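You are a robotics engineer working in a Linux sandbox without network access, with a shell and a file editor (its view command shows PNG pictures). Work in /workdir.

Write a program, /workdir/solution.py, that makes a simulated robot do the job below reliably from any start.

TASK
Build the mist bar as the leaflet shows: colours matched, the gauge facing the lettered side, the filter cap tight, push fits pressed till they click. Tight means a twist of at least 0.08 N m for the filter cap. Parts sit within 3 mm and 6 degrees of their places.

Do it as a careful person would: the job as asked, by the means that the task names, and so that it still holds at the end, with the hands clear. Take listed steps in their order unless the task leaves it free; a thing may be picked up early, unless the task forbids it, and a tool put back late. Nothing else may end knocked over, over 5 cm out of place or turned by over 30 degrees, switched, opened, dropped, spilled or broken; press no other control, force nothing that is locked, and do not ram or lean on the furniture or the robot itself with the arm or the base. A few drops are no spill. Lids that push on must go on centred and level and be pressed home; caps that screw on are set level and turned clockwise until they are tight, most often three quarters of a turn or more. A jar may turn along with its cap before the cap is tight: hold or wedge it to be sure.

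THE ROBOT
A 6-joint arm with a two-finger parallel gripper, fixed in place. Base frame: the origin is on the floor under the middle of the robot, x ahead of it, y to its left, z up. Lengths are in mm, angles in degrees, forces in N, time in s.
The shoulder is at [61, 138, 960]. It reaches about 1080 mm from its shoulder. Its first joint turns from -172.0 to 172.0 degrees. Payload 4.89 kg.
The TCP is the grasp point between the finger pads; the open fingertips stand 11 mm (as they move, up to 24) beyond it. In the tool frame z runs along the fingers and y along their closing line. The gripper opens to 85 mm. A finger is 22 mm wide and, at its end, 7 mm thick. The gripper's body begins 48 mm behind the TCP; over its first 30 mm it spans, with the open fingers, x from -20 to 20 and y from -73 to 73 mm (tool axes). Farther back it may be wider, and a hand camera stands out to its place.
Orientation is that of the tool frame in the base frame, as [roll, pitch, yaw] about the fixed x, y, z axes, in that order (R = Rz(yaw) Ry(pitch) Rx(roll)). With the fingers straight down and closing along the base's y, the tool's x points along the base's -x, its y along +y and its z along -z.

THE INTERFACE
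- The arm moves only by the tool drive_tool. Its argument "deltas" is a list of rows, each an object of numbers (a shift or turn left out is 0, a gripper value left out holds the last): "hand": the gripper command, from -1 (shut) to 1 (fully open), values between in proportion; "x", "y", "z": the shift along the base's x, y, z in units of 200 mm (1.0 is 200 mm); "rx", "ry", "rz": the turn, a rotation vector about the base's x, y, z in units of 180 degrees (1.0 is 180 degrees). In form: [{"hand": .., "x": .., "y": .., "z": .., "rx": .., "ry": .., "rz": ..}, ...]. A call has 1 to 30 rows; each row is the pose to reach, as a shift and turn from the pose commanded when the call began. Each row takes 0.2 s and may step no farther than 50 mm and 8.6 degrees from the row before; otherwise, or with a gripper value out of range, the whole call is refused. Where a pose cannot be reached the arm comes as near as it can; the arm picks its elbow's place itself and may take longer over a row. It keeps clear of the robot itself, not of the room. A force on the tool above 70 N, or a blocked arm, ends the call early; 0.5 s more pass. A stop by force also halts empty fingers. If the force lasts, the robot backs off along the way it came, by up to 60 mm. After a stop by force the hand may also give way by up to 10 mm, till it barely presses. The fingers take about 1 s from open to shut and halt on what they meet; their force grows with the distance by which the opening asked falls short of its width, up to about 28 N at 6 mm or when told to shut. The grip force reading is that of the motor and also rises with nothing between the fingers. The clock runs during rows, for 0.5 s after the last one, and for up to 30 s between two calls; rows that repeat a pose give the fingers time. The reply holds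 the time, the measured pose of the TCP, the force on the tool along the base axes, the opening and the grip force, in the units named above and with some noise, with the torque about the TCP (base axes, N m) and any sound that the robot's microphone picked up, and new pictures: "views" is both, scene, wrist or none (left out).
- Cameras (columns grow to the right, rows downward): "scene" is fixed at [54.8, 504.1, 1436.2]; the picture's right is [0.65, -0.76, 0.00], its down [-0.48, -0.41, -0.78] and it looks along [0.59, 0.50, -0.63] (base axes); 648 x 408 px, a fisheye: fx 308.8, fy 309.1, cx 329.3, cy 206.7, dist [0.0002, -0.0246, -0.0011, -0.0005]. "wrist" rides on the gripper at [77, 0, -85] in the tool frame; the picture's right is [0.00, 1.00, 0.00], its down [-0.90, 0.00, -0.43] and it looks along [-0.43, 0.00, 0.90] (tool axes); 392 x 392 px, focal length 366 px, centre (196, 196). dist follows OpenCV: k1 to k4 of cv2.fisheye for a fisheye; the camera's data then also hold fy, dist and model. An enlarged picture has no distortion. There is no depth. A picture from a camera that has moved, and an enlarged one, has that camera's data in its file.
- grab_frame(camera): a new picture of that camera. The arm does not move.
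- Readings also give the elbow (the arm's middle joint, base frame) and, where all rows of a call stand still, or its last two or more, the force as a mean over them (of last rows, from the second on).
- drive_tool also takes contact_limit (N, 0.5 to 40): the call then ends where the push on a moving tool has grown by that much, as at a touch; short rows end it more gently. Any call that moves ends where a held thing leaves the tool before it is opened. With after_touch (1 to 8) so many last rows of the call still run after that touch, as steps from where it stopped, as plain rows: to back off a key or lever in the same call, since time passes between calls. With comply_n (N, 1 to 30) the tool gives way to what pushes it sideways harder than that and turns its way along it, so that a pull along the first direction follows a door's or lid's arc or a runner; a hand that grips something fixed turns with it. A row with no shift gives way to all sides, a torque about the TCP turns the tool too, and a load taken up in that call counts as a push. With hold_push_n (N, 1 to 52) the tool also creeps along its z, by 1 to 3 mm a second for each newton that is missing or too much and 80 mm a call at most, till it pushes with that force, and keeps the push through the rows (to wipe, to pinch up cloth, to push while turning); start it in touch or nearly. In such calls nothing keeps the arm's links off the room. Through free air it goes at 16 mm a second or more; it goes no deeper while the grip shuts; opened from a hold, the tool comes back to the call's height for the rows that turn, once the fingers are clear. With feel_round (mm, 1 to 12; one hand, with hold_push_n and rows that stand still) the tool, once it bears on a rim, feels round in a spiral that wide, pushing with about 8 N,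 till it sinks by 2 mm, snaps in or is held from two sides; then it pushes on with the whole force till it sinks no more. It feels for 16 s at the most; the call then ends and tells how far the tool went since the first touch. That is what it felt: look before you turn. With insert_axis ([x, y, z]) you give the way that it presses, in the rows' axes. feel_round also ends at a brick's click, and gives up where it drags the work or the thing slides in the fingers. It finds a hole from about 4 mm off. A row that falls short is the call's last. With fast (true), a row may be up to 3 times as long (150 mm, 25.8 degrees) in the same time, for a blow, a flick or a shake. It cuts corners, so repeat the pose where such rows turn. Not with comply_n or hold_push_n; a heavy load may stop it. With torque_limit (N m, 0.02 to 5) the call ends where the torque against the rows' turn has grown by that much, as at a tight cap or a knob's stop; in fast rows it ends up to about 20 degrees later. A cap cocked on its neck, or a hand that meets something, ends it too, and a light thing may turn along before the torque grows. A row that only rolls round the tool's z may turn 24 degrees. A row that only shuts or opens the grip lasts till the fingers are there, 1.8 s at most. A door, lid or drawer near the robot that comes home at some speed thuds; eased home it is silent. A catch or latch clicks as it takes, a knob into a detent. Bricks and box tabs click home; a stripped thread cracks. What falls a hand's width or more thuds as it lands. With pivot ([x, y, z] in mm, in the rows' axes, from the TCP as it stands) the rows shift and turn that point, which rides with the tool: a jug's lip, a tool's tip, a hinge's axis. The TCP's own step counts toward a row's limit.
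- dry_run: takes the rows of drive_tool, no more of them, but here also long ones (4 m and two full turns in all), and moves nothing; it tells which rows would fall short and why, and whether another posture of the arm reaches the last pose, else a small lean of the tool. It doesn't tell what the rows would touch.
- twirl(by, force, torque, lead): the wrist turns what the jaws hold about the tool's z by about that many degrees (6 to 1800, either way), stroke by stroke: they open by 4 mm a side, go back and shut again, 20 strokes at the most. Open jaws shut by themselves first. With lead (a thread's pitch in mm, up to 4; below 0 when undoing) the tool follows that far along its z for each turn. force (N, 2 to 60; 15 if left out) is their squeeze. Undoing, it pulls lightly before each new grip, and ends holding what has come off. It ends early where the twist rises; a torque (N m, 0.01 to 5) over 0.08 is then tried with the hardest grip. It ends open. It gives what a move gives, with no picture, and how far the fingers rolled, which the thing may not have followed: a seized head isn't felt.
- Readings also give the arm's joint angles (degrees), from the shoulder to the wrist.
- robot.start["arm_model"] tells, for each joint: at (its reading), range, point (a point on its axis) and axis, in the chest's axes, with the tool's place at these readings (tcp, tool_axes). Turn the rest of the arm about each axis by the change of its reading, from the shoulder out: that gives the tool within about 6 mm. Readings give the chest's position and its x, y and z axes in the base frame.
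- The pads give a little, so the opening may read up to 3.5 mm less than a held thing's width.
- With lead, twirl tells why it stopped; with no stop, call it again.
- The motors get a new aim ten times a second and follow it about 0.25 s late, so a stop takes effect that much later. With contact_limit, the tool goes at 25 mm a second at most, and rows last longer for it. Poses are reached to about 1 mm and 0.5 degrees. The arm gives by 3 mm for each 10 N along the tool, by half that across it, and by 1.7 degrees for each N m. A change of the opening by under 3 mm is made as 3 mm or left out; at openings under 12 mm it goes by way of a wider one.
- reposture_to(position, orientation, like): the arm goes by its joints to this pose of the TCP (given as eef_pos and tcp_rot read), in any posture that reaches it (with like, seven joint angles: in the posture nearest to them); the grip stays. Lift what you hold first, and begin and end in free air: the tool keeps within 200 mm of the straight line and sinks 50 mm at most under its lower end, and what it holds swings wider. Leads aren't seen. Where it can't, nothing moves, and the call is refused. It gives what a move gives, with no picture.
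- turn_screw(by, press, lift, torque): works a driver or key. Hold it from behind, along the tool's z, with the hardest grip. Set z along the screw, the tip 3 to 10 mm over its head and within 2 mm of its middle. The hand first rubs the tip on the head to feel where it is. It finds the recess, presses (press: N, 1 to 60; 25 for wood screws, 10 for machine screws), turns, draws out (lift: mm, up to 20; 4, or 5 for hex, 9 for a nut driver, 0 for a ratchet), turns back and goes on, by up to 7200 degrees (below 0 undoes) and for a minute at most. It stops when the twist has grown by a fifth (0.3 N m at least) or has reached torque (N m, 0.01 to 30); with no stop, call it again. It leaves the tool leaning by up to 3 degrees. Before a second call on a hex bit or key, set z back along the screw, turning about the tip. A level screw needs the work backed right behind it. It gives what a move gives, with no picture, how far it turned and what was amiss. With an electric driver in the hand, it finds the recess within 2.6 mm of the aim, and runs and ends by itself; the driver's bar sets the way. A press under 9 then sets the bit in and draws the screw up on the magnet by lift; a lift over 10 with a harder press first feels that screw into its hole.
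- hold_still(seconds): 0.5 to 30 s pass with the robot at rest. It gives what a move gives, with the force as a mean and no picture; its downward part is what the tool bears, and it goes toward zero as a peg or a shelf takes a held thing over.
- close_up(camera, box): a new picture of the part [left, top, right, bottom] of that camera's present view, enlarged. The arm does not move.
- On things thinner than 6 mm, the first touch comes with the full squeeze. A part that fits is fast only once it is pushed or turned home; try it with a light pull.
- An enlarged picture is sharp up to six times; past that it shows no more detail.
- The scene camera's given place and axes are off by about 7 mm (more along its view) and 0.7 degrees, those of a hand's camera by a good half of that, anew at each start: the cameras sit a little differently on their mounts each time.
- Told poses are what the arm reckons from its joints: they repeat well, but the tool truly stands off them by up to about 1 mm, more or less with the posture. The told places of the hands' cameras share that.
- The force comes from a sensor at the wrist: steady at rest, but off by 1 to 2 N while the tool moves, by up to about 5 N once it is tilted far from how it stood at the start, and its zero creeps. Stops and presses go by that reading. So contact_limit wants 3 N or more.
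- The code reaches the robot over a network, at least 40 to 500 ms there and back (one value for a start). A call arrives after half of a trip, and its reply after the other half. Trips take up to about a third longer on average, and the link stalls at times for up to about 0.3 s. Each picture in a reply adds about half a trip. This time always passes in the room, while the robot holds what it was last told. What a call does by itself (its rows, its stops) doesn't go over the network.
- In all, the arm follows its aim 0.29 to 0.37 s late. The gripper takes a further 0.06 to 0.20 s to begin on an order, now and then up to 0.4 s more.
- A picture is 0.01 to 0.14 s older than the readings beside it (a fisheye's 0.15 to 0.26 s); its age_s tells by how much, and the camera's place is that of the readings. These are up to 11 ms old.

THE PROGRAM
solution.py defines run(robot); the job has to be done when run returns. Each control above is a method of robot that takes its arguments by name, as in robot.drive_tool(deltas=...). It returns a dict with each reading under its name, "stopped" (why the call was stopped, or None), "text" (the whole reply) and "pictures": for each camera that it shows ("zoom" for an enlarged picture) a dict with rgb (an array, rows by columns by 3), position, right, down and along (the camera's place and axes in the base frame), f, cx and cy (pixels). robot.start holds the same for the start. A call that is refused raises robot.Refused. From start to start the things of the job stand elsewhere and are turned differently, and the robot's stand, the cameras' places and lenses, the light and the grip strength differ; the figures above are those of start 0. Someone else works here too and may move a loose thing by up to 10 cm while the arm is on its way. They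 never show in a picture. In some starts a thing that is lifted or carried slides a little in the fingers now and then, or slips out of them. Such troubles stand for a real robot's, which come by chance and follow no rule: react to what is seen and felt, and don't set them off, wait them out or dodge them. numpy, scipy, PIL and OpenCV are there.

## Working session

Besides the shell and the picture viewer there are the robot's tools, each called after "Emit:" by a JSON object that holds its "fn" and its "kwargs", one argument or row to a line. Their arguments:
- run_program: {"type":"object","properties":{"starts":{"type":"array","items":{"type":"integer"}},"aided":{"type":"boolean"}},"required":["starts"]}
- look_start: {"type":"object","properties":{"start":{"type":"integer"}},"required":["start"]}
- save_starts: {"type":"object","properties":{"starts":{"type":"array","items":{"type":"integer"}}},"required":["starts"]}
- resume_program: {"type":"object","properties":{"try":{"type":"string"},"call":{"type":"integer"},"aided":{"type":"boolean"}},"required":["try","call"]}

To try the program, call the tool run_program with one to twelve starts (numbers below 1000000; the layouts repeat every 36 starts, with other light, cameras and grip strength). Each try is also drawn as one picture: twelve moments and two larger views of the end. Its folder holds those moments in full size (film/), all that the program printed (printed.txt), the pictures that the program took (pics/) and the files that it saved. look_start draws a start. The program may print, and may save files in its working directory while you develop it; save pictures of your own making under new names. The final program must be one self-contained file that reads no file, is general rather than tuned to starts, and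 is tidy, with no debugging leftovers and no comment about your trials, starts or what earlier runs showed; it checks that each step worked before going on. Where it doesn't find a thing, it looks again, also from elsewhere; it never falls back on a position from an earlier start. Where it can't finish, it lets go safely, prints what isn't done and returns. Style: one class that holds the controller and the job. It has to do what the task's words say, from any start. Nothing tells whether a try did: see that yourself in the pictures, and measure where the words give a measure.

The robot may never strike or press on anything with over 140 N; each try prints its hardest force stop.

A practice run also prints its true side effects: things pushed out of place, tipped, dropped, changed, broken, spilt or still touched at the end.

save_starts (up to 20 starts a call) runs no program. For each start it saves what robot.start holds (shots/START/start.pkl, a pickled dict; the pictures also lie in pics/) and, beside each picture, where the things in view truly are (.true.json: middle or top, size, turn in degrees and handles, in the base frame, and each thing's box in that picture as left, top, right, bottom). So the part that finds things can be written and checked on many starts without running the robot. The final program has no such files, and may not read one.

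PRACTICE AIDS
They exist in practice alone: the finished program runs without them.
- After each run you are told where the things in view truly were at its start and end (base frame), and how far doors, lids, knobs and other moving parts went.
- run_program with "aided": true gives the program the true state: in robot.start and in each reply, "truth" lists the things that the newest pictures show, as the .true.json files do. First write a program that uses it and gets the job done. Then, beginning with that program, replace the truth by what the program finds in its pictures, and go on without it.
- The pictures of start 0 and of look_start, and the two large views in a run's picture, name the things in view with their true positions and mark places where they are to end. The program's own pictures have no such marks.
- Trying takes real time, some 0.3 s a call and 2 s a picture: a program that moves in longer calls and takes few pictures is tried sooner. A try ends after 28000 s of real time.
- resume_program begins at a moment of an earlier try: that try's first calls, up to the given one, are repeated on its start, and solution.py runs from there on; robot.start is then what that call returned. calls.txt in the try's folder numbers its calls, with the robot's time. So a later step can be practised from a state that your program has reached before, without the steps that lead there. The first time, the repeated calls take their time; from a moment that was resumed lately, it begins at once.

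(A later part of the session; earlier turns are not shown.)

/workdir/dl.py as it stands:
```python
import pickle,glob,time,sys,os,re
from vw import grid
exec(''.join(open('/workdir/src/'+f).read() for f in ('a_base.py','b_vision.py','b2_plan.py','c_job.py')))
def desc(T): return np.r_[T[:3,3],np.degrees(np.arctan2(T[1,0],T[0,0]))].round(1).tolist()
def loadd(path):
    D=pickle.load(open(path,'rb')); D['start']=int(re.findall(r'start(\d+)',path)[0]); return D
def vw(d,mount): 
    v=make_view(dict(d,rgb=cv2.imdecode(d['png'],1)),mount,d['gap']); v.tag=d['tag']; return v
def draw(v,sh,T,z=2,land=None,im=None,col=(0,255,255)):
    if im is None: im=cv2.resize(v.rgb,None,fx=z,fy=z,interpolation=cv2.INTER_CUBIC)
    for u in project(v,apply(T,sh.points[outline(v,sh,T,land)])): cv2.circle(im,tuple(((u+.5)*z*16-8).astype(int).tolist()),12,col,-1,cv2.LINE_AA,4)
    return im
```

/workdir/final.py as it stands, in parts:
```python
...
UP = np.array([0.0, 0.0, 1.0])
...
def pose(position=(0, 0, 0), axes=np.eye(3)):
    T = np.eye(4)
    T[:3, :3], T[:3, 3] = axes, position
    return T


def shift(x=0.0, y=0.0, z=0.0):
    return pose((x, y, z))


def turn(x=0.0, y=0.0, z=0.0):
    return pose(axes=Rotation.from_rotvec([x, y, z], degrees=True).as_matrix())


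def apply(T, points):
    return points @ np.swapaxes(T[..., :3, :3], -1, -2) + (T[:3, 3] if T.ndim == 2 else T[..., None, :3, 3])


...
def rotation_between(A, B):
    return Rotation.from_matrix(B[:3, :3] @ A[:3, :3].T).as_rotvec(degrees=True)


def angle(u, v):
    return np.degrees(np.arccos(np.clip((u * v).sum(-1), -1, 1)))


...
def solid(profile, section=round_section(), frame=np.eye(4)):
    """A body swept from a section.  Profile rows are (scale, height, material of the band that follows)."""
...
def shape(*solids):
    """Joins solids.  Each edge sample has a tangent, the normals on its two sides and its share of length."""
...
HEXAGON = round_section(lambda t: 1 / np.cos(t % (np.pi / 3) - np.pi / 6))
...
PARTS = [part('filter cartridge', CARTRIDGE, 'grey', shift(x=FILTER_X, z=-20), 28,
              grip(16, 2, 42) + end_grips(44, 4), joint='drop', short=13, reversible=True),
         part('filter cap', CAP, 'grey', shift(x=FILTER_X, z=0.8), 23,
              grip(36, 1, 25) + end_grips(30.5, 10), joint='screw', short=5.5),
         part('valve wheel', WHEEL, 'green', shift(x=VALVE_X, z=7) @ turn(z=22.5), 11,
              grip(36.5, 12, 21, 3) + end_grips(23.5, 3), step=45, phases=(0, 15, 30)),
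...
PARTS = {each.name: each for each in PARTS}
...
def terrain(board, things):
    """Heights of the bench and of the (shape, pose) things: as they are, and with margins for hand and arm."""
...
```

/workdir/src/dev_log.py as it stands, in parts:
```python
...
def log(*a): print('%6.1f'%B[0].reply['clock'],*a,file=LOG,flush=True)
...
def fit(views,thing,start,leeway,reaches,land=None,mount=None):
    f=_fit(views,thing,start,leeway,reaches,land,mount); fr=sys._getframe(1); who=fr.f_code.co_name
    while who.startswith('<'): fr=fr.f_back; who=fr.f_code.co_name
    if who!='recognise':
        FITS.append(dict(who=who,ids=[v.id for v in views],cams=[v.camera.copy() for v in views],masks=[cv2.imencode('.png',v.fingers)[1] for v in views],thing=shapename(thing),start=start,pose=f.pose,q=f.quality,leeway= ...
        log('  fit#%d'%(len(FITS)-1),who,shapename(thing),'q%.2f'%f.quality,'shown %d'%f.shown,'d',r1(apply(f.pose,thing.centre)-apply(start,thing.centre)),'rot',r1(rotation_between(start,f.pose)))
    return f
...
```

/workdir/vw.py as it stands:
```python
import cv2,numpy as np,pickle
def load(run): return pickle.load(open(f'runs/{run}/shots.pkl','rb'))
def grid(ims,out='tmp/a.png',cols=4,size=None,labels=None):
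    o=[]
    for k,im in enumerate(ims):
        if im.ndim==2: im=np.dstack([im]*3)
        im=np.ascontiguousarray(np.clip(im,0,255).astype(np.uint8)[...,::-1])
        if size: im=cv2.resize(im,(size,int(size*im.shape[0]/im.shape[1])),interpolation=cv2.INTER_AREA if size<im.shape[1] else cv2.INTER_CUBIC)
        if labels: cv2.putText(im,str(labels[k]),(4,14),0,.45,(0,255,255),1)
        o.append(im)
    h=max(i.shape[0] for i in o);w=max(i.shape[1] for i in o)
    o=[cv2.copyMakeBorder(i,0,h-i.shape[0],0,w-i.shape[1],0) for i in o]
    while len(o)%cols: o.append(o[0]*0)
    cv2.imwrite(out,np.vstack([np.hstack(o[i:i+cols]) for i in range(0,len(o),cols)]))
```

```bash
cd /workdir; cp final.py tmp/final_v1.py; grep -v ' rec ' runs/014_start149/log.txt | cut -c1-170 | sed -n '1,175p'
```

```text
   3.7   fit#0 find_bench MANIFOLD q0.47 shown 2275 d [4.6, 3.0, -6.7] rot [-0.0, 0.0, -2.7]
  16.3 [6] find_bench True
  79.8   fit#1 calibrate MANIFOLD q0.83 shown 10848 d [-1.3, 1.0, 7.3] rot [-0.0, 0.0, 0.5]
  79.8   fit#2 calibrate RING_ROW q0.89 shown 2340 d [0.3, -0.3, -0.4] rot [-0.0, -0.0, 0.1]
  79.8 [25] calibrate (True, [598.1, 448.1, 770.2, -56.1, 0.0], [1.6, -1.6, -3.1], [-0.35, -0.05, -0.54])
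 121.3   fit#3 get_bearings BOARD q0.63 shown 5038 d [-1.0, 1.1, -0.0] rot [-0.0, 0.1, 0.1]
 316.9 [90] get_bearings (True, [])
 316.9 [90] plan filter cartridge tilt 0>0 w16 cost1.4 open 32,32 final
 338.7   fit#4 pick filter cartridge q0.84 shown 134 d [0.0, -0.0, 0.0] rot [-0.0, 0.0, 0.3]
 343.7 [95] lower (0.3, 'F', [0.1, 0.5, 0.6], 'gap', 32.5)
 348.5 [97] pick filter cartridge True
 352.3   fit#5 measure_held filter cartridge q0.79 shown 76 d [-0.1, -0.4, -0.0] rot [0.2, 0.7, -0.0]
 352.3   fit#6 track_manifold MANIFOLD_TOP q0.75 shown 300 d [0.4, 0.5, 0.1] rot [0.0, 0.0, 0.1]
 358.9 [103] lower (0.1, 'F', [0.6, 0.8, 0.2], 'gap', 16.0)
 358.9 [103] ease_in 0.1
 362.8 [105] put filter cartridge left at [-124.8, -0.2, -6.9, -77.4, 0.3]
 374.1   fit#7 track_manifold MANIFOLD_TOP q0.75 shown 930 d [-0.0, -0.3, 0.1] rot [0.0, 0.0, -0.1]
 374.1   fit#8 seen_at_seat filter cartridge q0.55 shown 126 d [-0.3, 0.1, 0.7] rot [0.3, 0.7, -1.3]
 374.1   fit#9 seen_at_seat filter cartridge q0.56 shown 127 d [-0.3, 0.0, -5.2] rot [-0.1, 0.3, -0.3]
 374.1 [109] seen_at_seat filter cartridge True
 374.1 [109] add filter cartridge True
 374.1 [109] plan filter cap tilt 0>0 w36 cost1.1 open 52,52 final
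 386.1   fit#10 pick filter cap q0.00 shown 238 d [0.0, 0.0, 0.0] rot [0.0, 0.0, 0.0]
 386.1 [111] pick filter cap False
 406.4 [118] search filter cap True
 406.4 [118] plan filter cap tilt 0>0 w36 cost1.1 open 52,52 final
 429.2   fit#11 pick filter cap q0.72 shown 238 d [0.3, 0.3, -0.0] rot [-0.0, 0.0, -6.5]
 434.3 [123] lower (-0.2, 'F', [0.4, 0.7, 0.1], 'gap', 52.4)
 439.1 [125] pick filter cap True
 442.9   fit#12 measure_held filter cap q0.66 shown 149 d [0.0, 0.1, -0.2] rot [0.0, 0.7, 0.0]
 442.9   fit#13 track_manifold MANIFOLD_TOP q0.73 shown 246 d [-0.4, 0.2, -0.1] rot [-0.0, 0.0, -0.1]
 449.9 [131] lower (0.3, 'F', [-1.8, 0.8, 1.5], 'gap', 35.1)
 451.7 [132] nudge ('z', [528.3, 552.3, 802.4], 'F', [-0.7, 0.4, 2.9])
 453.3 [133] nudge ('z', [528.4, 552.4, 802.4], 'F', [-0.5, 0.3, 2.7])
 455.1 [134] nudge ('z', [528.4, 552.4, 802.4], 'F', [-1.0, -0.6, 5.0])
 456.8 [135] nudge ('z', [528.4, 552.4, 802.4], 'F', [-1.3, -1.0, 7.1])
 458.4 [136] nudge ('z', [528.4, 552.4, 802.3], 'F', [-1.3, -1.0, 6.9])
 458.4 [136] ease_in 0.2
 460.1 [137] nudge ('z', [528.4, 552.4, 802.4], 'F', [-0.6, -0.3, 3.0])
 464.2 [139] put filter cap left at [-125.0, 0.1, 6.6, -88.7, 0.1]
 469.2 [141] lower (-0.4, 'F', [0.1, -0.2, 0.4], 'gap', 52.1)
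 471.3     call 143 twirl fingers rolled: 720.0 F [0.4, 0.1, 0.3] gap 53.2
 525.3     call 144 twirl fingers rolled: 370.0|stopped: the twist at the wrist rose to the torque asked for F [0.7, 0.3, 0.3] gap 52.4
 569.0 [146] tighten filter cap True
 584.9   fit#14 track_manifold MANIFOLD_TOP q0.67 shown 836 d [0.4, -0.3, 0.1] rot [0.0, 0.0, 0.0]
 584.9   fit#15 seen_at_seat filter cap q0.64 shown 512 d [-0.0, -0.2, 0.7] rot [-0.2, 0.3, -3.0]
 584.9   fit#16 seen_at_seat filter cap q0.64 shown 511 d [-0.0, -0.1, -5.4] rot [-0.1, 0.4, 0.3]
 584.9 [151] seen_at_seat filter cap True
 584.9 [151] add filter cap True
 584.9 [151] plan valve wheel tilt 0>0 w36 cost1.8 open 52,52 final
 593.7   fit#17 pick valve wheel q0.86 shown 187 d [0.2, -0.3, -0.0] rot [-0.0, 0.0, 0.0]
 598.3 [155] lower (-0.2, 'F', [0.8, -0.2, 0.1], 'gap', 52.4)
 603.1 [157] pick valve wheel True
 609.1   fit#18 measure_held valve wheel q0.92 shown 126 d [0.6, 0.2, -0.2] rot [-0.4, -0.2, -0.1]
 609.1   fit#19 track_manifold MANIFOLD_TOP q0.92 shown 327 d [0.0, 0.1, -0.0] rot [0.0, 0.0, 0.2]
 613.9     call 163 drive_tool stopped in row 4: the force on the tool changed by as much as was asked; the commanded pose now lies on the row's line, as far along as the
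 615.7 [163] lower (2.5, 'F', [-0.7, -0.2, 1.2], 'gap', 37.6)
 617.4 [164] nudge ('z', [556.0, 510.9, 811.5], 'F', [-1.3, -0.8, 4.6])
 619.0 [165] nudge ('z', [556.2, 511.1, 811.4], 'F', [-1.8, -1.1, 8.9])
 619.0 [165] ease_in 2.3
 620.7 [166] nudge ('z', [556.1, 511.1, 811.3], 'F', [-1.2, -0.6, 12.6])
 622.3 [167] nudge ('z', [556.1, 511.2, 811.3], 'F', [-1.8, -1.4, 16.7])
 624.0 [168] nudge ('z', [556.1, 511.2, 811.2], 'F', [-3.0, -2.0, 20.7])
 624.0     call 169 drive_tool heard: snap F [-1.9, -1.8, 22.8] gap 37.6
 625.7 [169] nudge ('z', [555.8, 511.3, 810.4], 'F', [-3.0, -2.3, 23.0])
 625.7 [169] ease_in 5.3
 627.4 [170] nudge ('z', [555.7, 511.3, 810.4], 'F', [2.8, 1.7, 8.0])
 629.0 [171] nudge ('z', [555.7, 511.3, 810.4], 'F', [1.3, 0.7, 4.2])
 630.8 [172] nudge ('z', [555.7, 511.3, 810.4], 'F', [2.2, 1.2, -0.1])
 634.4 [174] put valve wheel left at [-75.0, 0.3, 8.3, -22.9, 0.2]
 649.3   fit#20 track_manifold MANIFOLD_TOP q0.75 shown 1018 d [-0.2, 0.0, 0.1] rot [0.0, -0.0, -0.1]
 649.3   fit#21 seen_at_seat valve wheel q0.86 shown 374 d [0.0, 0.0, 1.1] rot [0.3, -0.7, -0.3]
 649.3   fit#22 seen_at_seat valve wheel q0.86 shown 374 d [0.0, 0.0, -4.9] rot [0.3, -0.7, -0.3]
 649.3 [179] seen_at_seat valve wheel True
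 649.3 [179] add valve wheel True
 649.3 [179] plan red riser tilt 29>60 w15 cost2.9 open 31,31 final
 660.3   fit#23 pick red riser q0.88 shown 160 d [-0.2, -0.4, -0.0] rot [-0.0, -0.0, -0.0]
 664.9 [183] lower (-0.1, 'F', [2.2, 1.4, 1.6], 'gap', 30.8)
 669.3 [185] pick red riser True
 675.4   fit#24 measure_held red riser q0.78 shown 109 d [-0.1, -0.5, 0.6] rot [-0.2, 1.1, -0.3]
 675.4   fit#25 track_manifold MANIFOLD_TOP q0.80 shown 212 d [-0.0, 0.1, -0.1] rot [-0.0, -0.0, 0.0]
 680.0     call 191 drive_tool stopped in row 3: the force on the tool changed by as much as was asked; the commanded pose now lies on the row's line, as far along as the
 681.6 [191] lower (12.1, 'F', [0.3, -0.1, -0.3], 'gap', 14.8)
 683.4 [192] nudge ('z', [604.8, 463.6, 807.1], 'F', [-0.1, 0.5, -0.8])
 685.0 [193] nudge ('z', [604.9, 463.7, 805.0], 'F', [0.2, 0.3, -0.8])
 686.6 [194] nudge ('z', [604.8, 463.6, 803.0], 'F', [0.3, -0.1, -0.4])
 688.3 [195] nudge ('z', [604.7, 463.8, 800.9], 'F', [0.4, 0.2, -0.2])
 689.9 [196] nudge ('z', [604.9, 463.9, 799.0], 'F', [0.0, -0.3, -0.4])
 691.6 [197] nudge ('z', [604.8, 464.0, 798.2], 'F', [0.3, 0.3, 3.5])
 693.3 [198] nudge ('z', [604.9, 463.9, 798.2], 'F', [0.2, 0.2, 5.4])
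 694.9 [199] nudge ('z', [605.0, 463.9, 798.0], 'F', [-0.1, 0.5, 10.4])
 694.9 [199] ease_in 0.9
 694.9     call 200 drive_tool heard: snap F [-5.4, -1.0, 11.1] gap 14.8
 696.6 [200] nudge ('z', [604.8, 464.0, 796.8], 'F', [-0.6, 0.4, 13.6])
 696.6 [200] ease_in 3.7
 698.2 [201] nudge ('z', [604.7, 464.1, 796.9], 'F', [0.5, 0.5, 3.1])
 699.9 [202] nudge ('z', [604.7, 464.1, 797.0], 'F', [0.9, 0.5, 0.1])
 703.8 [204] put red riser left at [-24.8, 0.1, -14.1, -137.1, 0.2]
 720.7   fit#26 track_manifold MANIFOLD_TOP q0.87 shown 1067 d [0.2, -0.2, -0.0] rot [-0.0, -0.0, -0.0]
 720.7   fit#27 seen_at_seat red riser q0.72 shown 287 d [-0.1, -0.0, 0.6] rot [-0.2, 0.1, -4.2]
 720.7   fit#28 seen_at_seat red riser q0.72 shown 288 d [-0.1, -0.0, -5.4] rot [-0.1, 0.1, -3.6]
 720.7 [209] seen_at_seat red riser True
 720.7 [209] add red riser True
 720.7 [209] plan yellow riser tilt 0>0 w15 cost1.5 open 31,31 final
 731.9   fit#29 pick yellow riser q0.93 shown 166 d [0.1, -0.1, 0.0] rot [-0.0, 0.0, -0.5]
 737.1 [213] lower (-0.4, 'F', [5.2, 1.5, 2.7], 'gap', 31.5)
 742.0 [215] pick yellow riser True
 746.4   fit#30 measure_held yellow riser q0.81 shown 124 d [0.1, -0.7, -0.0] rot [-0.1, 0.1, 0.0]
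 746.4   fit#31 track_manifold MANIFOLD_TOP q0.85 shown 499 d [-0.2, -0.2, 0.0] rot [-0.0, -0.0, 0.1]
 751.4     call 221 drive_tool stopped in row 5: the force on the tool changed by as much as was asked; the commanded pose now lies on the row's line, as far along as the
 753.5 [221] lower (1.4, 'F', [-0.1, 0.3, 0.6], 'gap', 14.8)
 755.3 [222] nudge ('z', [611.8, 428.0, 812.1], 'F', [-1.2, -0.3, 4.3])
 756.9 [223] nudge ('z', [611.9, 428.0, 812.1], 'F', [-2.0, -0.7, 6.4])
 758.7 [224] nudge ('z', [611.8, 427.9, 812.0], 'F', [-0.6, 0.2, 10.2])
 758.7 [224] ease_in 1.2
 760.5 [225] nudge ('z', [612.0, 428.0, 811.9], 'F', [-3.8, -1.6, 14.8])
 760.5     call 226 drive_tool heard: snap F [-1.3, -1.1, 17.4] gap 14.8
 762.1 [226] nudge ('z', [611.9, 427.8, 811.3], 'F', [-2.5, -1.2, 17.6])
 762.1 [226] ease_in 4.5
 763.8 [227] nudge ('z', [611.8, 427.7, 811.3], 'F', [0.9, 0.7, 6.4])
 765.4 [228] nudge ('z', [611.8, 427.7, 811.3], 'F', [1.9, 1.7, 2.4])
 769.4 [230] put yellow riser left at [24.9, 0.1, -13.5, -86.8, 0.1]
 783.0   fit#32 track_manifold MANIFOLD_TOP q0.89 shown 1252 d [-0.1, 0.0, 0.1] rot [0.0, 0.0, -0.1]
 783.0   fit#33 seen_at_seat yellow riser q0.89 shown 332 d [0.0, -0.0, 0.4] rot [0.0, -0.1, 5.6]
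 783.0   fit#34 seen_at_seat yellow riser q0.87 shown 332 d [-0.0, -0.0, -5.6] rot [0.0, -0.1, 2.4]
 783.0 [235] seen_at_seat yellow riser True
 783.0 [235] add yellow riser True
 783.0 [235] plan blue riser tilt 15>14 w15 cost1.6 open 31,31 final
 795.8   fit#35 pick blue riser q0.94 shown 187 d [0.2, -0.1, -0.0] rot [-0.0, 0.0, 2.2]
 801.2 [239] lower (-0.0, 'F', [0.4, 0.8, 0.7], 'gap', 31.5)
 806.0 [241] pick blue riser True
 810.7   fit#36 measure_held blue riser q0.86 shown 152 d [0.4, -0.4, 0.7] rot [0.0, 1.0, -0.0]
 810.7   fit#37 track_manifold MANIFOLD_TOP q0.83 shown 520 d [0.1, -0.1, 0.3] rot [-0.0, -0.0, 0.0]
 815.5     call 247 drive_tool stopped in row 5: the force on the tool changed by as much as was asked; the commanded pose now lies on the row's line, as far along as the
 817.8 [247] lower (0.8, 'F', [-0.6, 0.3, 0.8], 'gap', 14.8)
 819.5 [248] nudge ('z', [638.1, 384.9, 822.5], 'F', [-0.3, 0.2, 3.2])
 821.1 [249] nudge ('z', [638.1, 384.9, 822.5], 'F', [-0.6, -0.1, 5.6])
 822.7 [250] nudge ('z', [638.0, 384.9, 822.5], 'F', [-0.9, 0.0, 7.4])
 824.4 [251] nudge ('z', [638.0, 384.9, 822.4], 'F', [-1.6, -0.4, 9.5])
 824.4 [251] ease_in 0.6
 826.1 [252] nudge ('z', [638.0, 384.9, 822.3], 'F', [-2.4, -0.5, 13.4])
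 826.1     call 253 drive_tool heard: snap F [0.0, 0.2, 14.3] gap 14.8
 827.7 [253] nudge ('z', [638.2, 385.1, 821.4], 'F', [-1.7, -0.2, 15.0])
 827.7 [253] ease_in 3.6
 829.4 [254] nudge ('z', [638.1, 385.1, 821.4], 'F', [1.4, 1.4, 6.9])
 831.0 [255] nudge ('z', [638.1, 385.1, 821.4], 'F', [2.2, 1.7, 2.9])
 835.5 [257] put blue riser left at [74.7, 0.8, -14.4, -91.6, 0.5]
 849.7   fit#38 track_manifold MANIFOLD_TOP q0.84 shown 1113 d [-0.1, 0.1, -0.2] rot [0.0, 0.0, -0.1]
 849.7   fit#39 seen_at_seat blue riser q0.81 shown 379 d [0.0, -0.1, 0.2] rot [-0.0, -0.1, 3.6]
 849.7   fit#40 seen_at_seat blue riser q0.83 shown 380 d [0.0, -0.0, -5.8] rot [0.0, -0.1, 5.5]
 849.7 [262] seen_at_seat blue riser True
 849.7 [262] add blue riser True
 849.7 [262] plan red nozzle tilt 44>45 w19 cost3.6 open 28,35 final
 871.2   fit#41 pick red nozzle q0.96 shown 131 d [0.3, -0.3, 0.0] rot [-0.0, -0.0, -0.0]
 875.6 [266] lower (-0.1, 'F', [2.6, 2.1, 1.7], 'gap', 27.6)
 880.1 [268] pick red nozzle True
 886.8   fit#42 measure_held red nozzle q0.91 shown 115 d [0.2, -0.4, -0.3] rot [0.0, -0.1, -0.0]
 886.8   fit#43 track_manifold MANIFOLD_TOP q0.79 shown 527 d [-0.2, 0.3, -0.2] rot [0.0, 0.0, -0.1]
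 891.8     call 274 drive_tool stopped in row 3: the force on the tool changed by as much as was asked; the commanded pose now lies on the row's line, as far along as the
 893.4 [274] lower (8.2, 'F', [2.0, 0.0, 0.2], 'gap', 18.8)
 895.2 [275] nudge ('z', [588.1, 485.9, 831.3], 'F', [1.1, -1.1, 2.1])
 896.8 [276] nudge ('z', [588.0, 485.9, 830.3], 'F', [0.4, -1.3, 5.5])
 898.5 [277] nudge ('z', [588.3, 486.0, 829.5], 'F', [0.2, -1.9, 8.8])
 898.5 [277] ease_in 5.1
 900.2 [278] nudge ('z', [588.4, 485.9, 828.6], 'F', [-0.9, 0.3, 10.2])
 901.9 [279] nudge ('z', [588.2, 486.1, 827.6], 'F', [-0.1, -1.3, 13.4])
 901.9     call 280 drive_tool heard: snap F [0.3, 2.0, 11.2] gap 18.8
 903.5 [280] nudge ('z', [588.3, 485.9, 823.9], 'F', [-0.8, 0.3, 9.4])
 903.5 [280] ease_in 3.5
 905.2 [281] nudge ('z', [588.2, 485.9, 823.9], 'F', [0.5, -0.8, 3.8])
 906.9 [282] nudge ('z', [588.3, 485.8, 824.0], 'F', [-1.2, 2.0, 0.2])
 910.5 [284] put red nozzle left at [-24.7, 0.1, 27.6, -48.2, 0.2]
 925.3   fit#44 track_manifold MANIFOLD_TOP q0.85 shown 1052 d [0.2, -0.0, 0.0] rot [-0.0, -0.0, 0.1]
 925.3   fit#45 seen_at_seat red nozzle q0.68 shown 261 d [-0.0, 0.0, 0.5] rot [-0.0, 0.2, -1.0]
 925.3   fit#46 seen_at_seat red nozzle q0.67 shown 262 d [-0.0, 0.0, -5.5] rot [0.1, 0.2, -2.3]
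```

View /workdir/runs/014_start149/film.png

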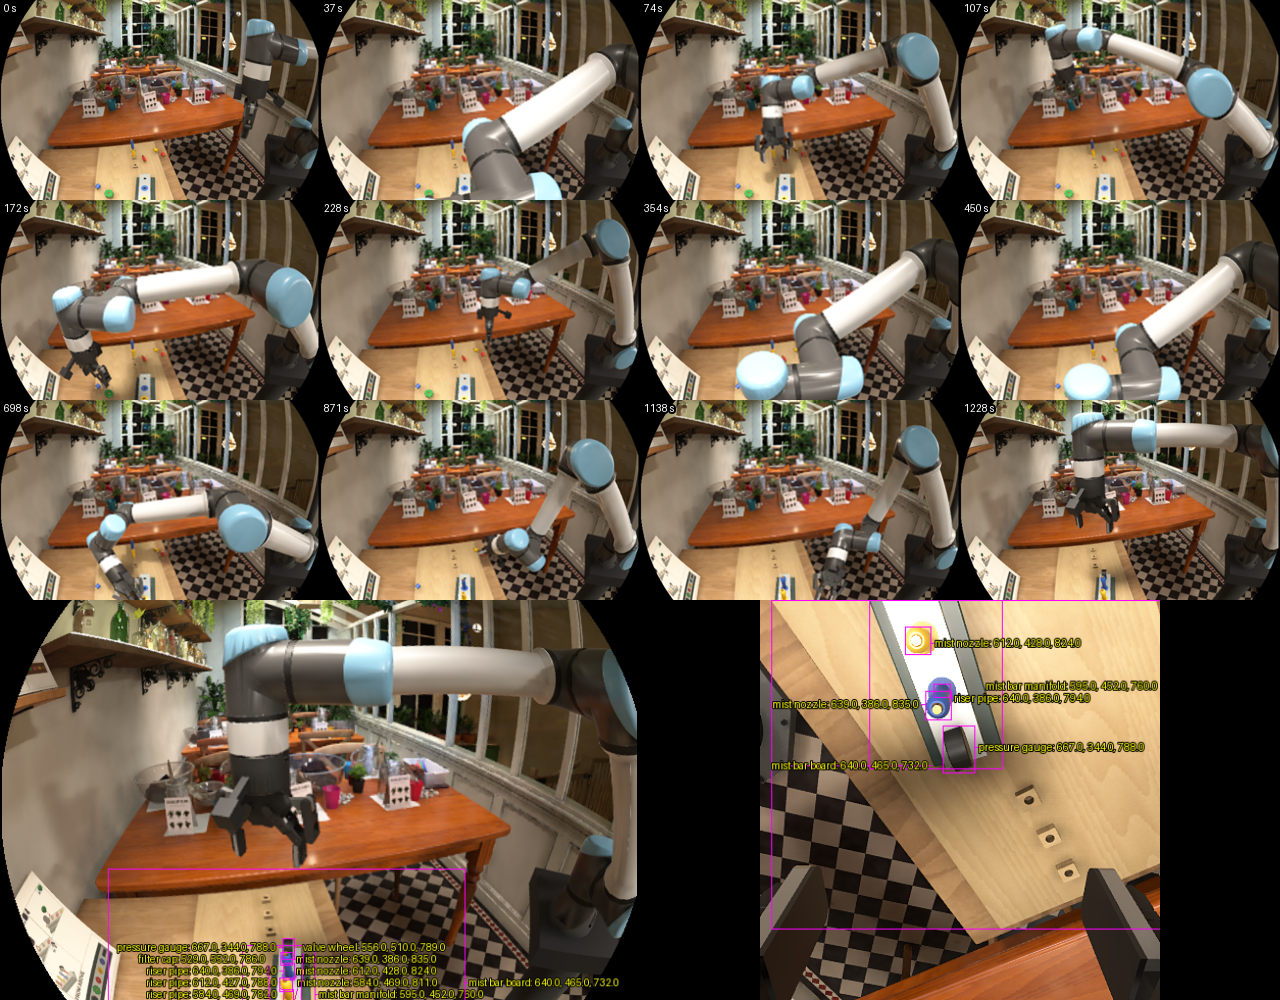

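```bash
cd /workdir; cat > lg.sh <<'E'
# lg.sh RUN FROMPATTERN : compact log
sed -n "/$2/,\$p" runs/$1/log.txt | grep -v 'nudge\|force on the tool changed\|ease_in' | tr -d ',' | sed 's/ \+/ /g; s/-0\.0/0/g; s/\b0\.0\b/0/g' | cut -c1-170
E
sh lg.sh 014_start152 'plan gauge' | head -50; echo; sh lg.sh 014_start158 'plan gauge' | head -50; grep -h 'False\|end cpu' runs/014_*/log.txt | cut -c1-100
```

```text
 909.6 [325] plan gauge tilt 38>51 w40 cost1.8 open 5649 final
 916.7 fit#58 pick gauge q0.53 shown 209 d [0.2 0 -0.1] rot [0 0 -0.3]
 920.4 [329] lower (-0.1 'F' [-4.5 0 -1.5] 'gap' 56.5)
 924.4 [331] pick gauge True
 930.4 fit#59 measure_held gauge q0.68 shown 181 d [-0.3 -0.7 2.4] rot [0 3.3 -0.1]
 930.4 fit#60 track_manifold MANIFOLD_TOP q0.86 shown 301 d [0.1 -0.4 -0.2] rot [0 0 0]
 935.3 [337] lower (13.3 'F' [-0.2 -1.3 1.3] 'gap' 40.0)
 938.1 call 340 drive_tool [-0.49 0.67 9.07]|moment: [09 0.05 06]|finger_gap: 40.0|grasp_force: 35.9|joint angles: [34.1 44.9 0 124.3 219.3 61.0 -21.7]|elbow: [304.0 174.
 956.5 call 342 drive_tool heard: thud F [-0.1 0.4 2.6] gap 49.7
 960.3 [343] put gauge left at [125.9 -1.7 -2.2 1.2 0.3]
 974.5 fit#61 track_manifold MANIFOLD_TOP q0.87 shown 761 d [-0.1 0.3 -0.1] rot [0 0 -0.1]
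 974.5 fit#62 seen_at_seat gauge q0.16 shown 323 d [0.3 -3.3 -6.5] rot [-0.7 1.4 0.7]
 974.5 fit#63 seen_at_seat gauge q0.12 shown 340 d [2.7 -0.8 -1.3] rot [-0.2 4.4 6.2]
 974.5 [348] seen_at_seat gauge False
 995.2 rec gauge q0.55 c0.60 m748 [459.4 683.6 739.0] tilt 94 pics [91 92]
 995.2 [355] search gauge True
 995.2 [355] plan gauge tilt 30>59 w40 cost2.2 open 5656 port
1026.9 fit#64 pick gauge q0.55 shown 199 d [0.2 0.8 -0.1] rot [-0.1 0 -0.2]
1030.3 [359] lower (0.4 'F' [-0.1 0.1 0.5] 'gap' 56.5)
1034.9 [361] pick gauge True
1034.9 call 362 drive_tool stopped in row 5: the held thing left the tool; the commanded pose is now the measured one F [-0.1 0.8 1.1] gap 11.9
1039.8 [364] put gauge left at [139.8 -148.0 44.9 6.1 84.3]
1039.8 [364] plan gauge tilt 0>0 w18 cost1.4 open 3434 final
1045.4 fit#65 pick gauge q0.10 shown 154 d [3.5 0.6 0] rot [0 0 4.9]
1045.4 [366] pick gauge False
1064.7 rec gauge q0.27 c0.57 m757 [458.7 668.3 749.6] tilt 69 pics [96 97]
1080.6 rec gauge q0.51 c0.34 m389 [460.4 665.4 739.2] tilt 94 pics [98 99]
1080.6 [378] search gauge True
1080.6 [378] plan gauge tilt 0>0 w40 cost1.9 open 5656 halt [293.1 667.2 741.1 160.7 90.0]
1108.8 fit#66 pick gauge q0.52 shown 225 d [0.3 0.5 -0.1] rot [0 0 -0.1]
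1112.4 [382] lower (0.1 'F' [-1.0 0 0.4] 'gap' 56.5)
1116.7 [384] pick gauge True
1120.1 fit#67 measure_held gauge q0.49 shown 188 d [-1.9 -0.5 2.9] rot [0.4 -3.5 0.3]
1123.0 [388] lower (0.1 'F' [-0.5 -0.3 -0.6] 'gap' 40.0)
1126.1 [390] put gauge left at [285.2 -47.9 -31.8 2.9 90.1]
1126.1 [390] plan gauge tilt 44>45 w40 cost1.8 open 5649 final
1130.5 fit#68 pick gauge q0.45 shown 179 d [0.2 -1.0 -0.2] rot [-0.1 0 0.8]
1130.5 [392] pick gauge False
1149.4 rec gauge q0.53 c0.36 m366 [283.0 636.0 738.8] tilt 94 pics [104 105]
1149.4 [399] search gauge True
1149.4 [399] plan gauge tilt 45>45 w40 cost1.8 open 5649 final
1161.2 fit#69 pick gauge q0.48 shown 179 d [0 0.1 -0.2] rot [-0.1 0 -0.9]
1161.2 [401] pick gauge False
1180.2 rec gauge q0.51 c0.60 m670 [283.1 635.9 739.0] tilt 94 pics [108 109]
1180.2 [408] search gauge True
1180.2 [408] plan gauge tilt 45>45 w40 cost2.0 open 5649 final
1192.3 fit#70 pick gauge q0.43 shown 179 d [0.1 0.2 -0.2] rot [-0.1 0 -1.4]
1192.3 [410] pick gauge False
1211.3 rec gauge q0.53 c0.48 m463 [283.0 635.9 738.8] tilt 94 pics [112 113]
1211.3 [417] search gauge True

 993.3 [351] plan gauge tilt 20>29 w40 cost3.0 open 5656 halt [264.3 691.7 741.4 71.0 90.0]
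1018.3 fit#61 pick gauge q0.61 shown 211 d [-1.2 -1.0 -0.1] rot [0 0 0.3]
1022.5 [355] lower (-0.2 'F' [0.8 -0.7 0.5] 'gap' 56.2)
1026.6 [357] pick gauge True
1030.3 fit#62 measure_held gauge q0.72 shown 201 d [0.4 -0.2 2.2] rot [1.6 1.8 -1.9]
1033.3 [361] lower (1.8 'F' [0.3 -0.2 1.1] 'gap' 39.9)
1036.6 [363] put gauge left at [-350.8 -100.6 -29.3 116.0 90.1]
1036.6 [363] plan gauge tilt 59>29 w40 cost2.1 open 5649 final
1061.1 fit#63 pick gauge q0.50 shown 236 d [0.3 0.3 -0.1] rot [0 0 0]
1064.5 [367] lower (-0.1 'F' [-0.6 -0.2 -0.6] 'gap' 56.2)
1069.3 [369] pick gauge True
1078.1 fit#64 measure_held gauge q0.66 shown 211 d [-1.6 0.3 1.2] rot [0 2.1 0.3]
1078.1 fit#65 track_manifold MANIFOLD_TOP q0.89 shown 314 d [0.2 0.5 0] rot [0 0 0]
1083.7 [376] lower (1.9 'F' [-0.3 0.1 1.1] 'gap' 39.9)
1089.5 call 381 drive_tool heard: snap F [-2.7 -1.0 19.5] gap 39.9
1097.2 [385] put gauge left at [124.7 -1.6 -14.1 -0.1 0.3]
1111.2 fit#66 track_manifold MANIFOLD_TOP q0.66 shown 644 d [-0.1 -0.2 -0.2] rot [0 0 0.1]
1111.2 fit#67 seen_at_seat gauge q0.43 shown 349 d [-0.4 0.4 -0.5] rot [1.9 1.6 -1.6]
1111.2 fit#68 seen_at_seat gauge q0.43 shown 349 d [-0.5 0.4 -6.5] rot [2.1 1.8 -1.6]
1111.2 [390] seen_at_seat gauge False
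1138.0 rec gauge q0.31 c0.91 m416 [883.8 642.6 752.9] tilt 21 pics [99 100]
1189.3 rec gauge q0.22 c0.90 m289 [886.2 643.2 748.4] tilt 106 pics [109 110]
1207.9 rec gauge q0.17 c0.93 m168 [871.4 650.4 760.0] tilt 85 pics [111 112]
1225.0 rec gauge q0.21 c0.73 m26 [659.3 418.3 772.3] tilt 124 pics [113 114]
1286.7 rec gauge q0.27 c0.85 m372 [886.0 639.6 752.6] tilt 24 pics [125 126]
1305.1 rec gauge q0.17 c0.32 m26 [677.0 420.1 783.2] tilt 33 pics [127 128]
1305.1 [460] search gauge False
1305.1 [460] add gauge False
1310.5 end cpu 206
 386.1 [111] pick filter cap False
1227.5 end cpu 174
 974.5 [348] seen_at_seat gauge False
1045.4 [366] pick gauge False
1130.5 [392] pick gauge False
1161.2 [401] pick gauge False
1192.3 [410] pick gauge False
1223.5 [419] pick gauge False
1253.9 [428] pick gauge False
1253.9 [428] add gauge False
1256.3 end cpu 201
 850.3 [288] pick yellow nozzle False
1111.2 [390] seen_at_seat gauge False
1305.1 [460] search gauge False
1305.1 [460] add gauge False
1310.5 end cpu 206
```

```bash
cd /workdir; cat > fv.py <<'E'
# fv.py RUN:fit,fit ... : draw logged fits
exec(open('/workdir/dl.py').read())
def shp(n): return PARTS[n].shape if n in PARTS else globals()[n]
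def loadrun(r): return pickle.load(open(glob.glob('runs/%s*/data.pkl'%r if '_' in r else 'runs/*_start%s/data.pkl'%r)[-1],'rb'))
def pv(D,i): d=D['pics'][i]; return vw(d,d['mount'])
def fviews(D,f):
    V=[]
    for i,c,m in zip(f['ids'],f['cams'],f['masks']):
        v=pv(D,i); v.camera=c; v.fingers=cv2.imdecode(m,0); V.append(v)
    return V
def fland(f): return None if f['things'] is None else terrain(f['board'],[(shp(n),T) for n,T in f['things']])
if __name__=='__main__':
    ims=[];lab=[]
    for a in sys.argv[2:]:
        r,ks=a.split(':'); D=loadrun(r)
        for k in ks.split(','):
            if k[0]=='p': ims.append(cv2.resize(pv(D,int(k[1:])).rgb,None,fx=2,fy=2)); lab.append(r[-3:]+' '+k); continue
            f=D['fits'][int(k)]
            for v in fviews(D,f): ims.append(draw(v,shp(f['thing']),f['pose'],2,fland(f))); lab.append('%s #%s %s q%.2f'%(r[-3:],k,f['who'],f['q']))
    size=int(sys.argv[1]); grid(ims,cols=min(len(ims),1800//size),size=size,labels=lab)
E
python fv.py 600 014_start152:58,59,69 014_start158:64,67
```

```text
(no output)
```

View /workdir/tmp/a.png

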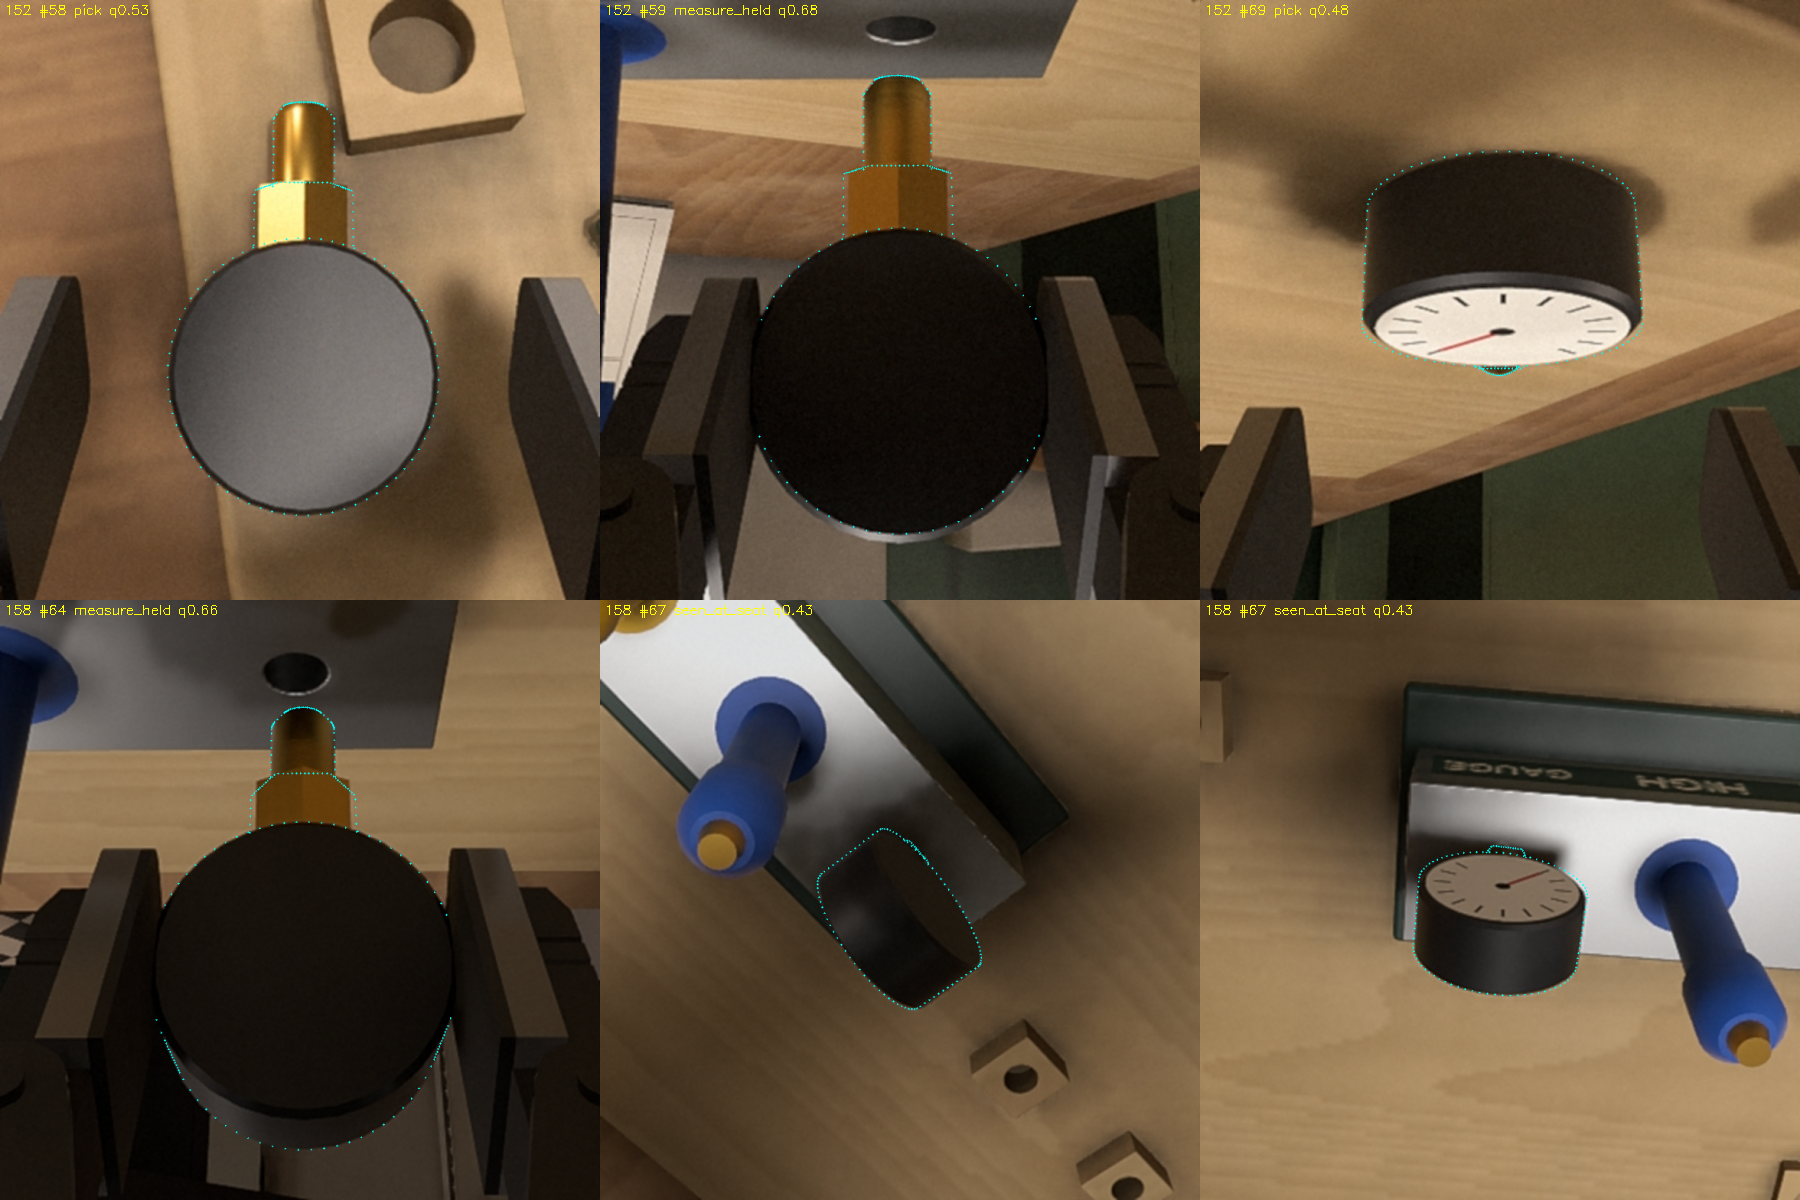

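```bash
cd /workdir; grep -A3 'call 340' runs/014_start152/log.txt | cut -c1-600; cat > t9.py <<'E'
exec(open('/workdir/fv.py').read().split("if __name__")[0])
cv2.setNumThreads(1)
def mk(p):
    return shape(solid([(0, 0, 'brass'), (p['r']-p['cr'], 0, 'brass'), (p['r'], p['ch'], 'brass'), (p['r'], 14, 'brass'), (0, 14, 'brass')]),
              solid([(0, p['h0'], 'brass'), (p['hx'], p['h0'], 'brass'), (p['hx'], 25, 'brass'), (0, 25, 'brass')], HEXAGON, turn(z=30)),
              solid([(0, -p['t'], 'body'), (p['R']-p['c'], -p['t'], 'body'), (p['R'], -p['t']+p['c2'], 'body'), (p['R'], p['t']-p['c2'], 'body'), (p['R']-p['c'], p['t'], 'body'), (0, p['t'], 'body')],
                    frame=shift(z=p['z']) @ turn(x=90)))
cases=[]
for r in ('014_start149','014_start152','014_start158'):
    D=loadrun(r)
    for f in D['fits']:
        if f['thing']=='gauge' and f['q']>.4: cases.append([fviews(D,f),f['start'] if f['who']=='measure_held' else f['pose'],fland(f),f['who']])
RES=pickle.load(open('tmp/res.pkl','rb'))
for st in (21,108,111,116,118,123):
    D=loadd(glob.glob('runs/01[23]_start%d/data.pkl'%st)[0]); T=[T for n,T,t in RES[st] if n=='gauge'][0]
    cases.append([[vw(d,D['mount']) for d in D['shots'] if isinstance(d['tag'],tuple) and d['tag'][1]['name']=='pressure gauge'][:2],T,None,'rec'])
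p=dict(r=5,cr=1.5,ch=2,h0=14,hx=6.93,t=9,R=20,c=1.2,c2=1.2,z=43)
def score(p,keep=False,reaches=(1,.6,.5)):
    s=mk(p); q=[]
    for c in cases:
        f=fit(c[0],s,c[1],(1.5,1.5,1.5,3,3,3),reaches,c[2]); q.append(f.quality)
        if keep: print(c[3],'%.2f'%f.quality,(apply(f.pose,s.centre)-apply(c[1],s.centre)).round(1),rotation_between(c[1],f.pose).round(1),'tilt %.1f z %.1f'%(angle(f.pose[:3,2],UP),apply(f.pose,s.centre)[2])) if keep>1 else 0; c[1]=f.pose
    return np.mean(q)
print(len(cases),score(p,2,(4,3,2,1.5,1,.7,.5)))
best=score(p)
for step in (.4,.2):
    for k in p:
        for d in (step,-step):
            while True:
                q=dict(p); q[k]+=d; s=score(q)
                if s<=best+.001: break
                p,best=q,s
    score(p,True); print(best,{k:round(v,2) for k,v in p.items()})
E
time OMP_NUM_THREADS=1 python t9.py
```

```text
 938.1     call 340 drive_tool [-0.49, 0.67, 9.07]|moment: [-0.09, 0.05, -0.06]|finger_gap: 40.0|grasp_force: 35.9|joint angles: [34.1, 44.9, 0.0, 124.3, 219.3, 61.0, -21.7]|elbow: [304.0, 174.1, 1261.0]|joints allow a turn about the tool's z of: [190.0, -150.0]|the tool went since the first touch: [-0.1, 0.7, -1.6]|chest position: [-0.1, -0.0, 960.0]|chest axes: [[1.0, 0.0, 0.0001], [0.0, 1.0, 0.0002], [-0.0001, -0.0002, 1.0]] F [-1.4, -0.2, 9.7] gap 40.0
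 955.1 [340] ease_in 11.5
 956.5 [341] nudge ('z', [416.0, 545.5, 817.7], 'F', [0.8, -1.2, 2.0])
 956.5     call 342 drive_tool heard: thud F [-0.1, 0.4, 2.6] gap 49.7
pick 0.86 [ 0.   0.2 -1.1] [-1.3 -0.2 -0.6] tilt 99.1 z 736.7
measure_held 0.92 [-0.6 -0.9  1.4] [-0.5 -1.8 -0.3] tilt 136.5 z 27.6
pick 0.75 [-0.4 -0.2  1.1] [-1.4 -1.5 -0.3] tilt 2.1 z 789.6
measure_held 0.79 [ 0.9 -0.1 -0.3] [ 0.   0.3 -0.1] tilt 179.7 z 20.7
seen_at_seat 0.69 [-0.3  0.1  0.4] [0.1 1.  1.7] tilt 0.3 z 787.8
seen_at_seat 0.69 [ 0.1 -0.3  0.4] [-2.2 -0.6  1.6] tilt 0.1 z 787.8
pick 0.73 [-0.4  0.2 -2.2] [ 2.2  1.7 -0.4] tilt 92.7 z 738.7
measure_held 0.80 [ 0.1 -0.7  1.6] [ 0.   2.1 -0. ] tilt 125.8 z 26.6
pick 0.76 [-0.1 -0.4 -0.4] [ 0.6 -0.1 -0. ] tilt 90.5 z 740.4
pick 0.62 [ 0.1  0.2 -1.1] [ 1.6 -0.8  0.1] tilt 91.7 z 739.8
measure_held 0.71 [ 0.4 -0.7 -0.2] [-0.3 -0.6 -0.2] tilt 89.4 z 15.1
pick 0.75 [-0.2 -0.3 -0.1] [ 0.9 -0.2  0.5] tilt 90.9 z 740.8
pick 0.74 [ 0.1 -0.1  0.1] [ 1.1 -0.2 -0.7] tilt 91.1 z 740.8
pick 0.76 [ 0.1 -0.1 -0.1] [ 1.  -0.2 -0.5] tilt 90.9 z 740.7
pick 0.74 [ 0.1 -0.2  0.2] [ 1.1 -0.2 -1. ] tilt 91.0 z 740.9
pick 0.74 [-0.2 -0.4  0.3] [ 1.  -0.3  0.5] tilt 91.0 z 741.1
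pick 0.87 [-0.  -0.1 -0.2] [1.4 1.6 0.4] tilt 92.1 z 736.6
measure_held 0.75 [ 0.5 -0.1  1.8] [ 0.3  0.2 -3.2] tilt 110.8 z 24.7
pick 0.77 [-0.1  0.  -0.6] [-0.1  0.2 -0. ] tilt 90.2 z 740.6
measure_held 0.83 [-0.7  0.3  0.3] [0.1 0.2 0.3] tilt 149.8 z 28.1
seen_at_seat 0.66 [ 0.2 -0.4  0.9] [-1.7 -1.2  1.9] tilt 0.4 z 788.0
seen_at_seat 0.66 [ 0.3 -0.4  0.9] [-1.9 -1.4  1.9] tilt 0.5 z 788.0
rec 0.66 [-0.1  0.1  0.6] [2.1 1.2 0.1] tilt 89.6 z 740.9
rec 0.76 [0.1 0.  0.7] [ 0.8 -1.2  0. ] tilt 89.8 z 740.9
rec 0.67 [-0.1 -0.   0.7] [-1.5  1.2 -0.2] tilt 89.8 z 741.9
rec 0.80 [-0.1 -0.1  0.7] [-2.7  1.2 -0.1] tilt 89.7 z 741.2
rec 0.80 [-0.1  0.   0.8] [1.4 0.7 0. ] tilt 90.0 z 741.4
rec 0.77 [-0.1  0.   0.3] [-4.  -2.3 -1.4] tilt 103.5 z 732.2
28 0.7519861563824921
0.7650711737849737 {'r': 5, 'cr': 1.5, 'ch': 2, 'h0': 13.6, 'hx': 6.93, 't': 9, 'R': 20, 'c': 1.2, 'c2': 1.2, 'z': 43}
0.7878868542778338 {'r': 5, 'cr': 1.1, 'ch': 2, 'h0': 13.6, 'hx': 6.93, 't': 9.2, 'R': 20, 'c': 1.4, 'c2': 1.2, 'z': 43}
real	0m34.298s
user	0m33.449s
sys	0m0.804s
```

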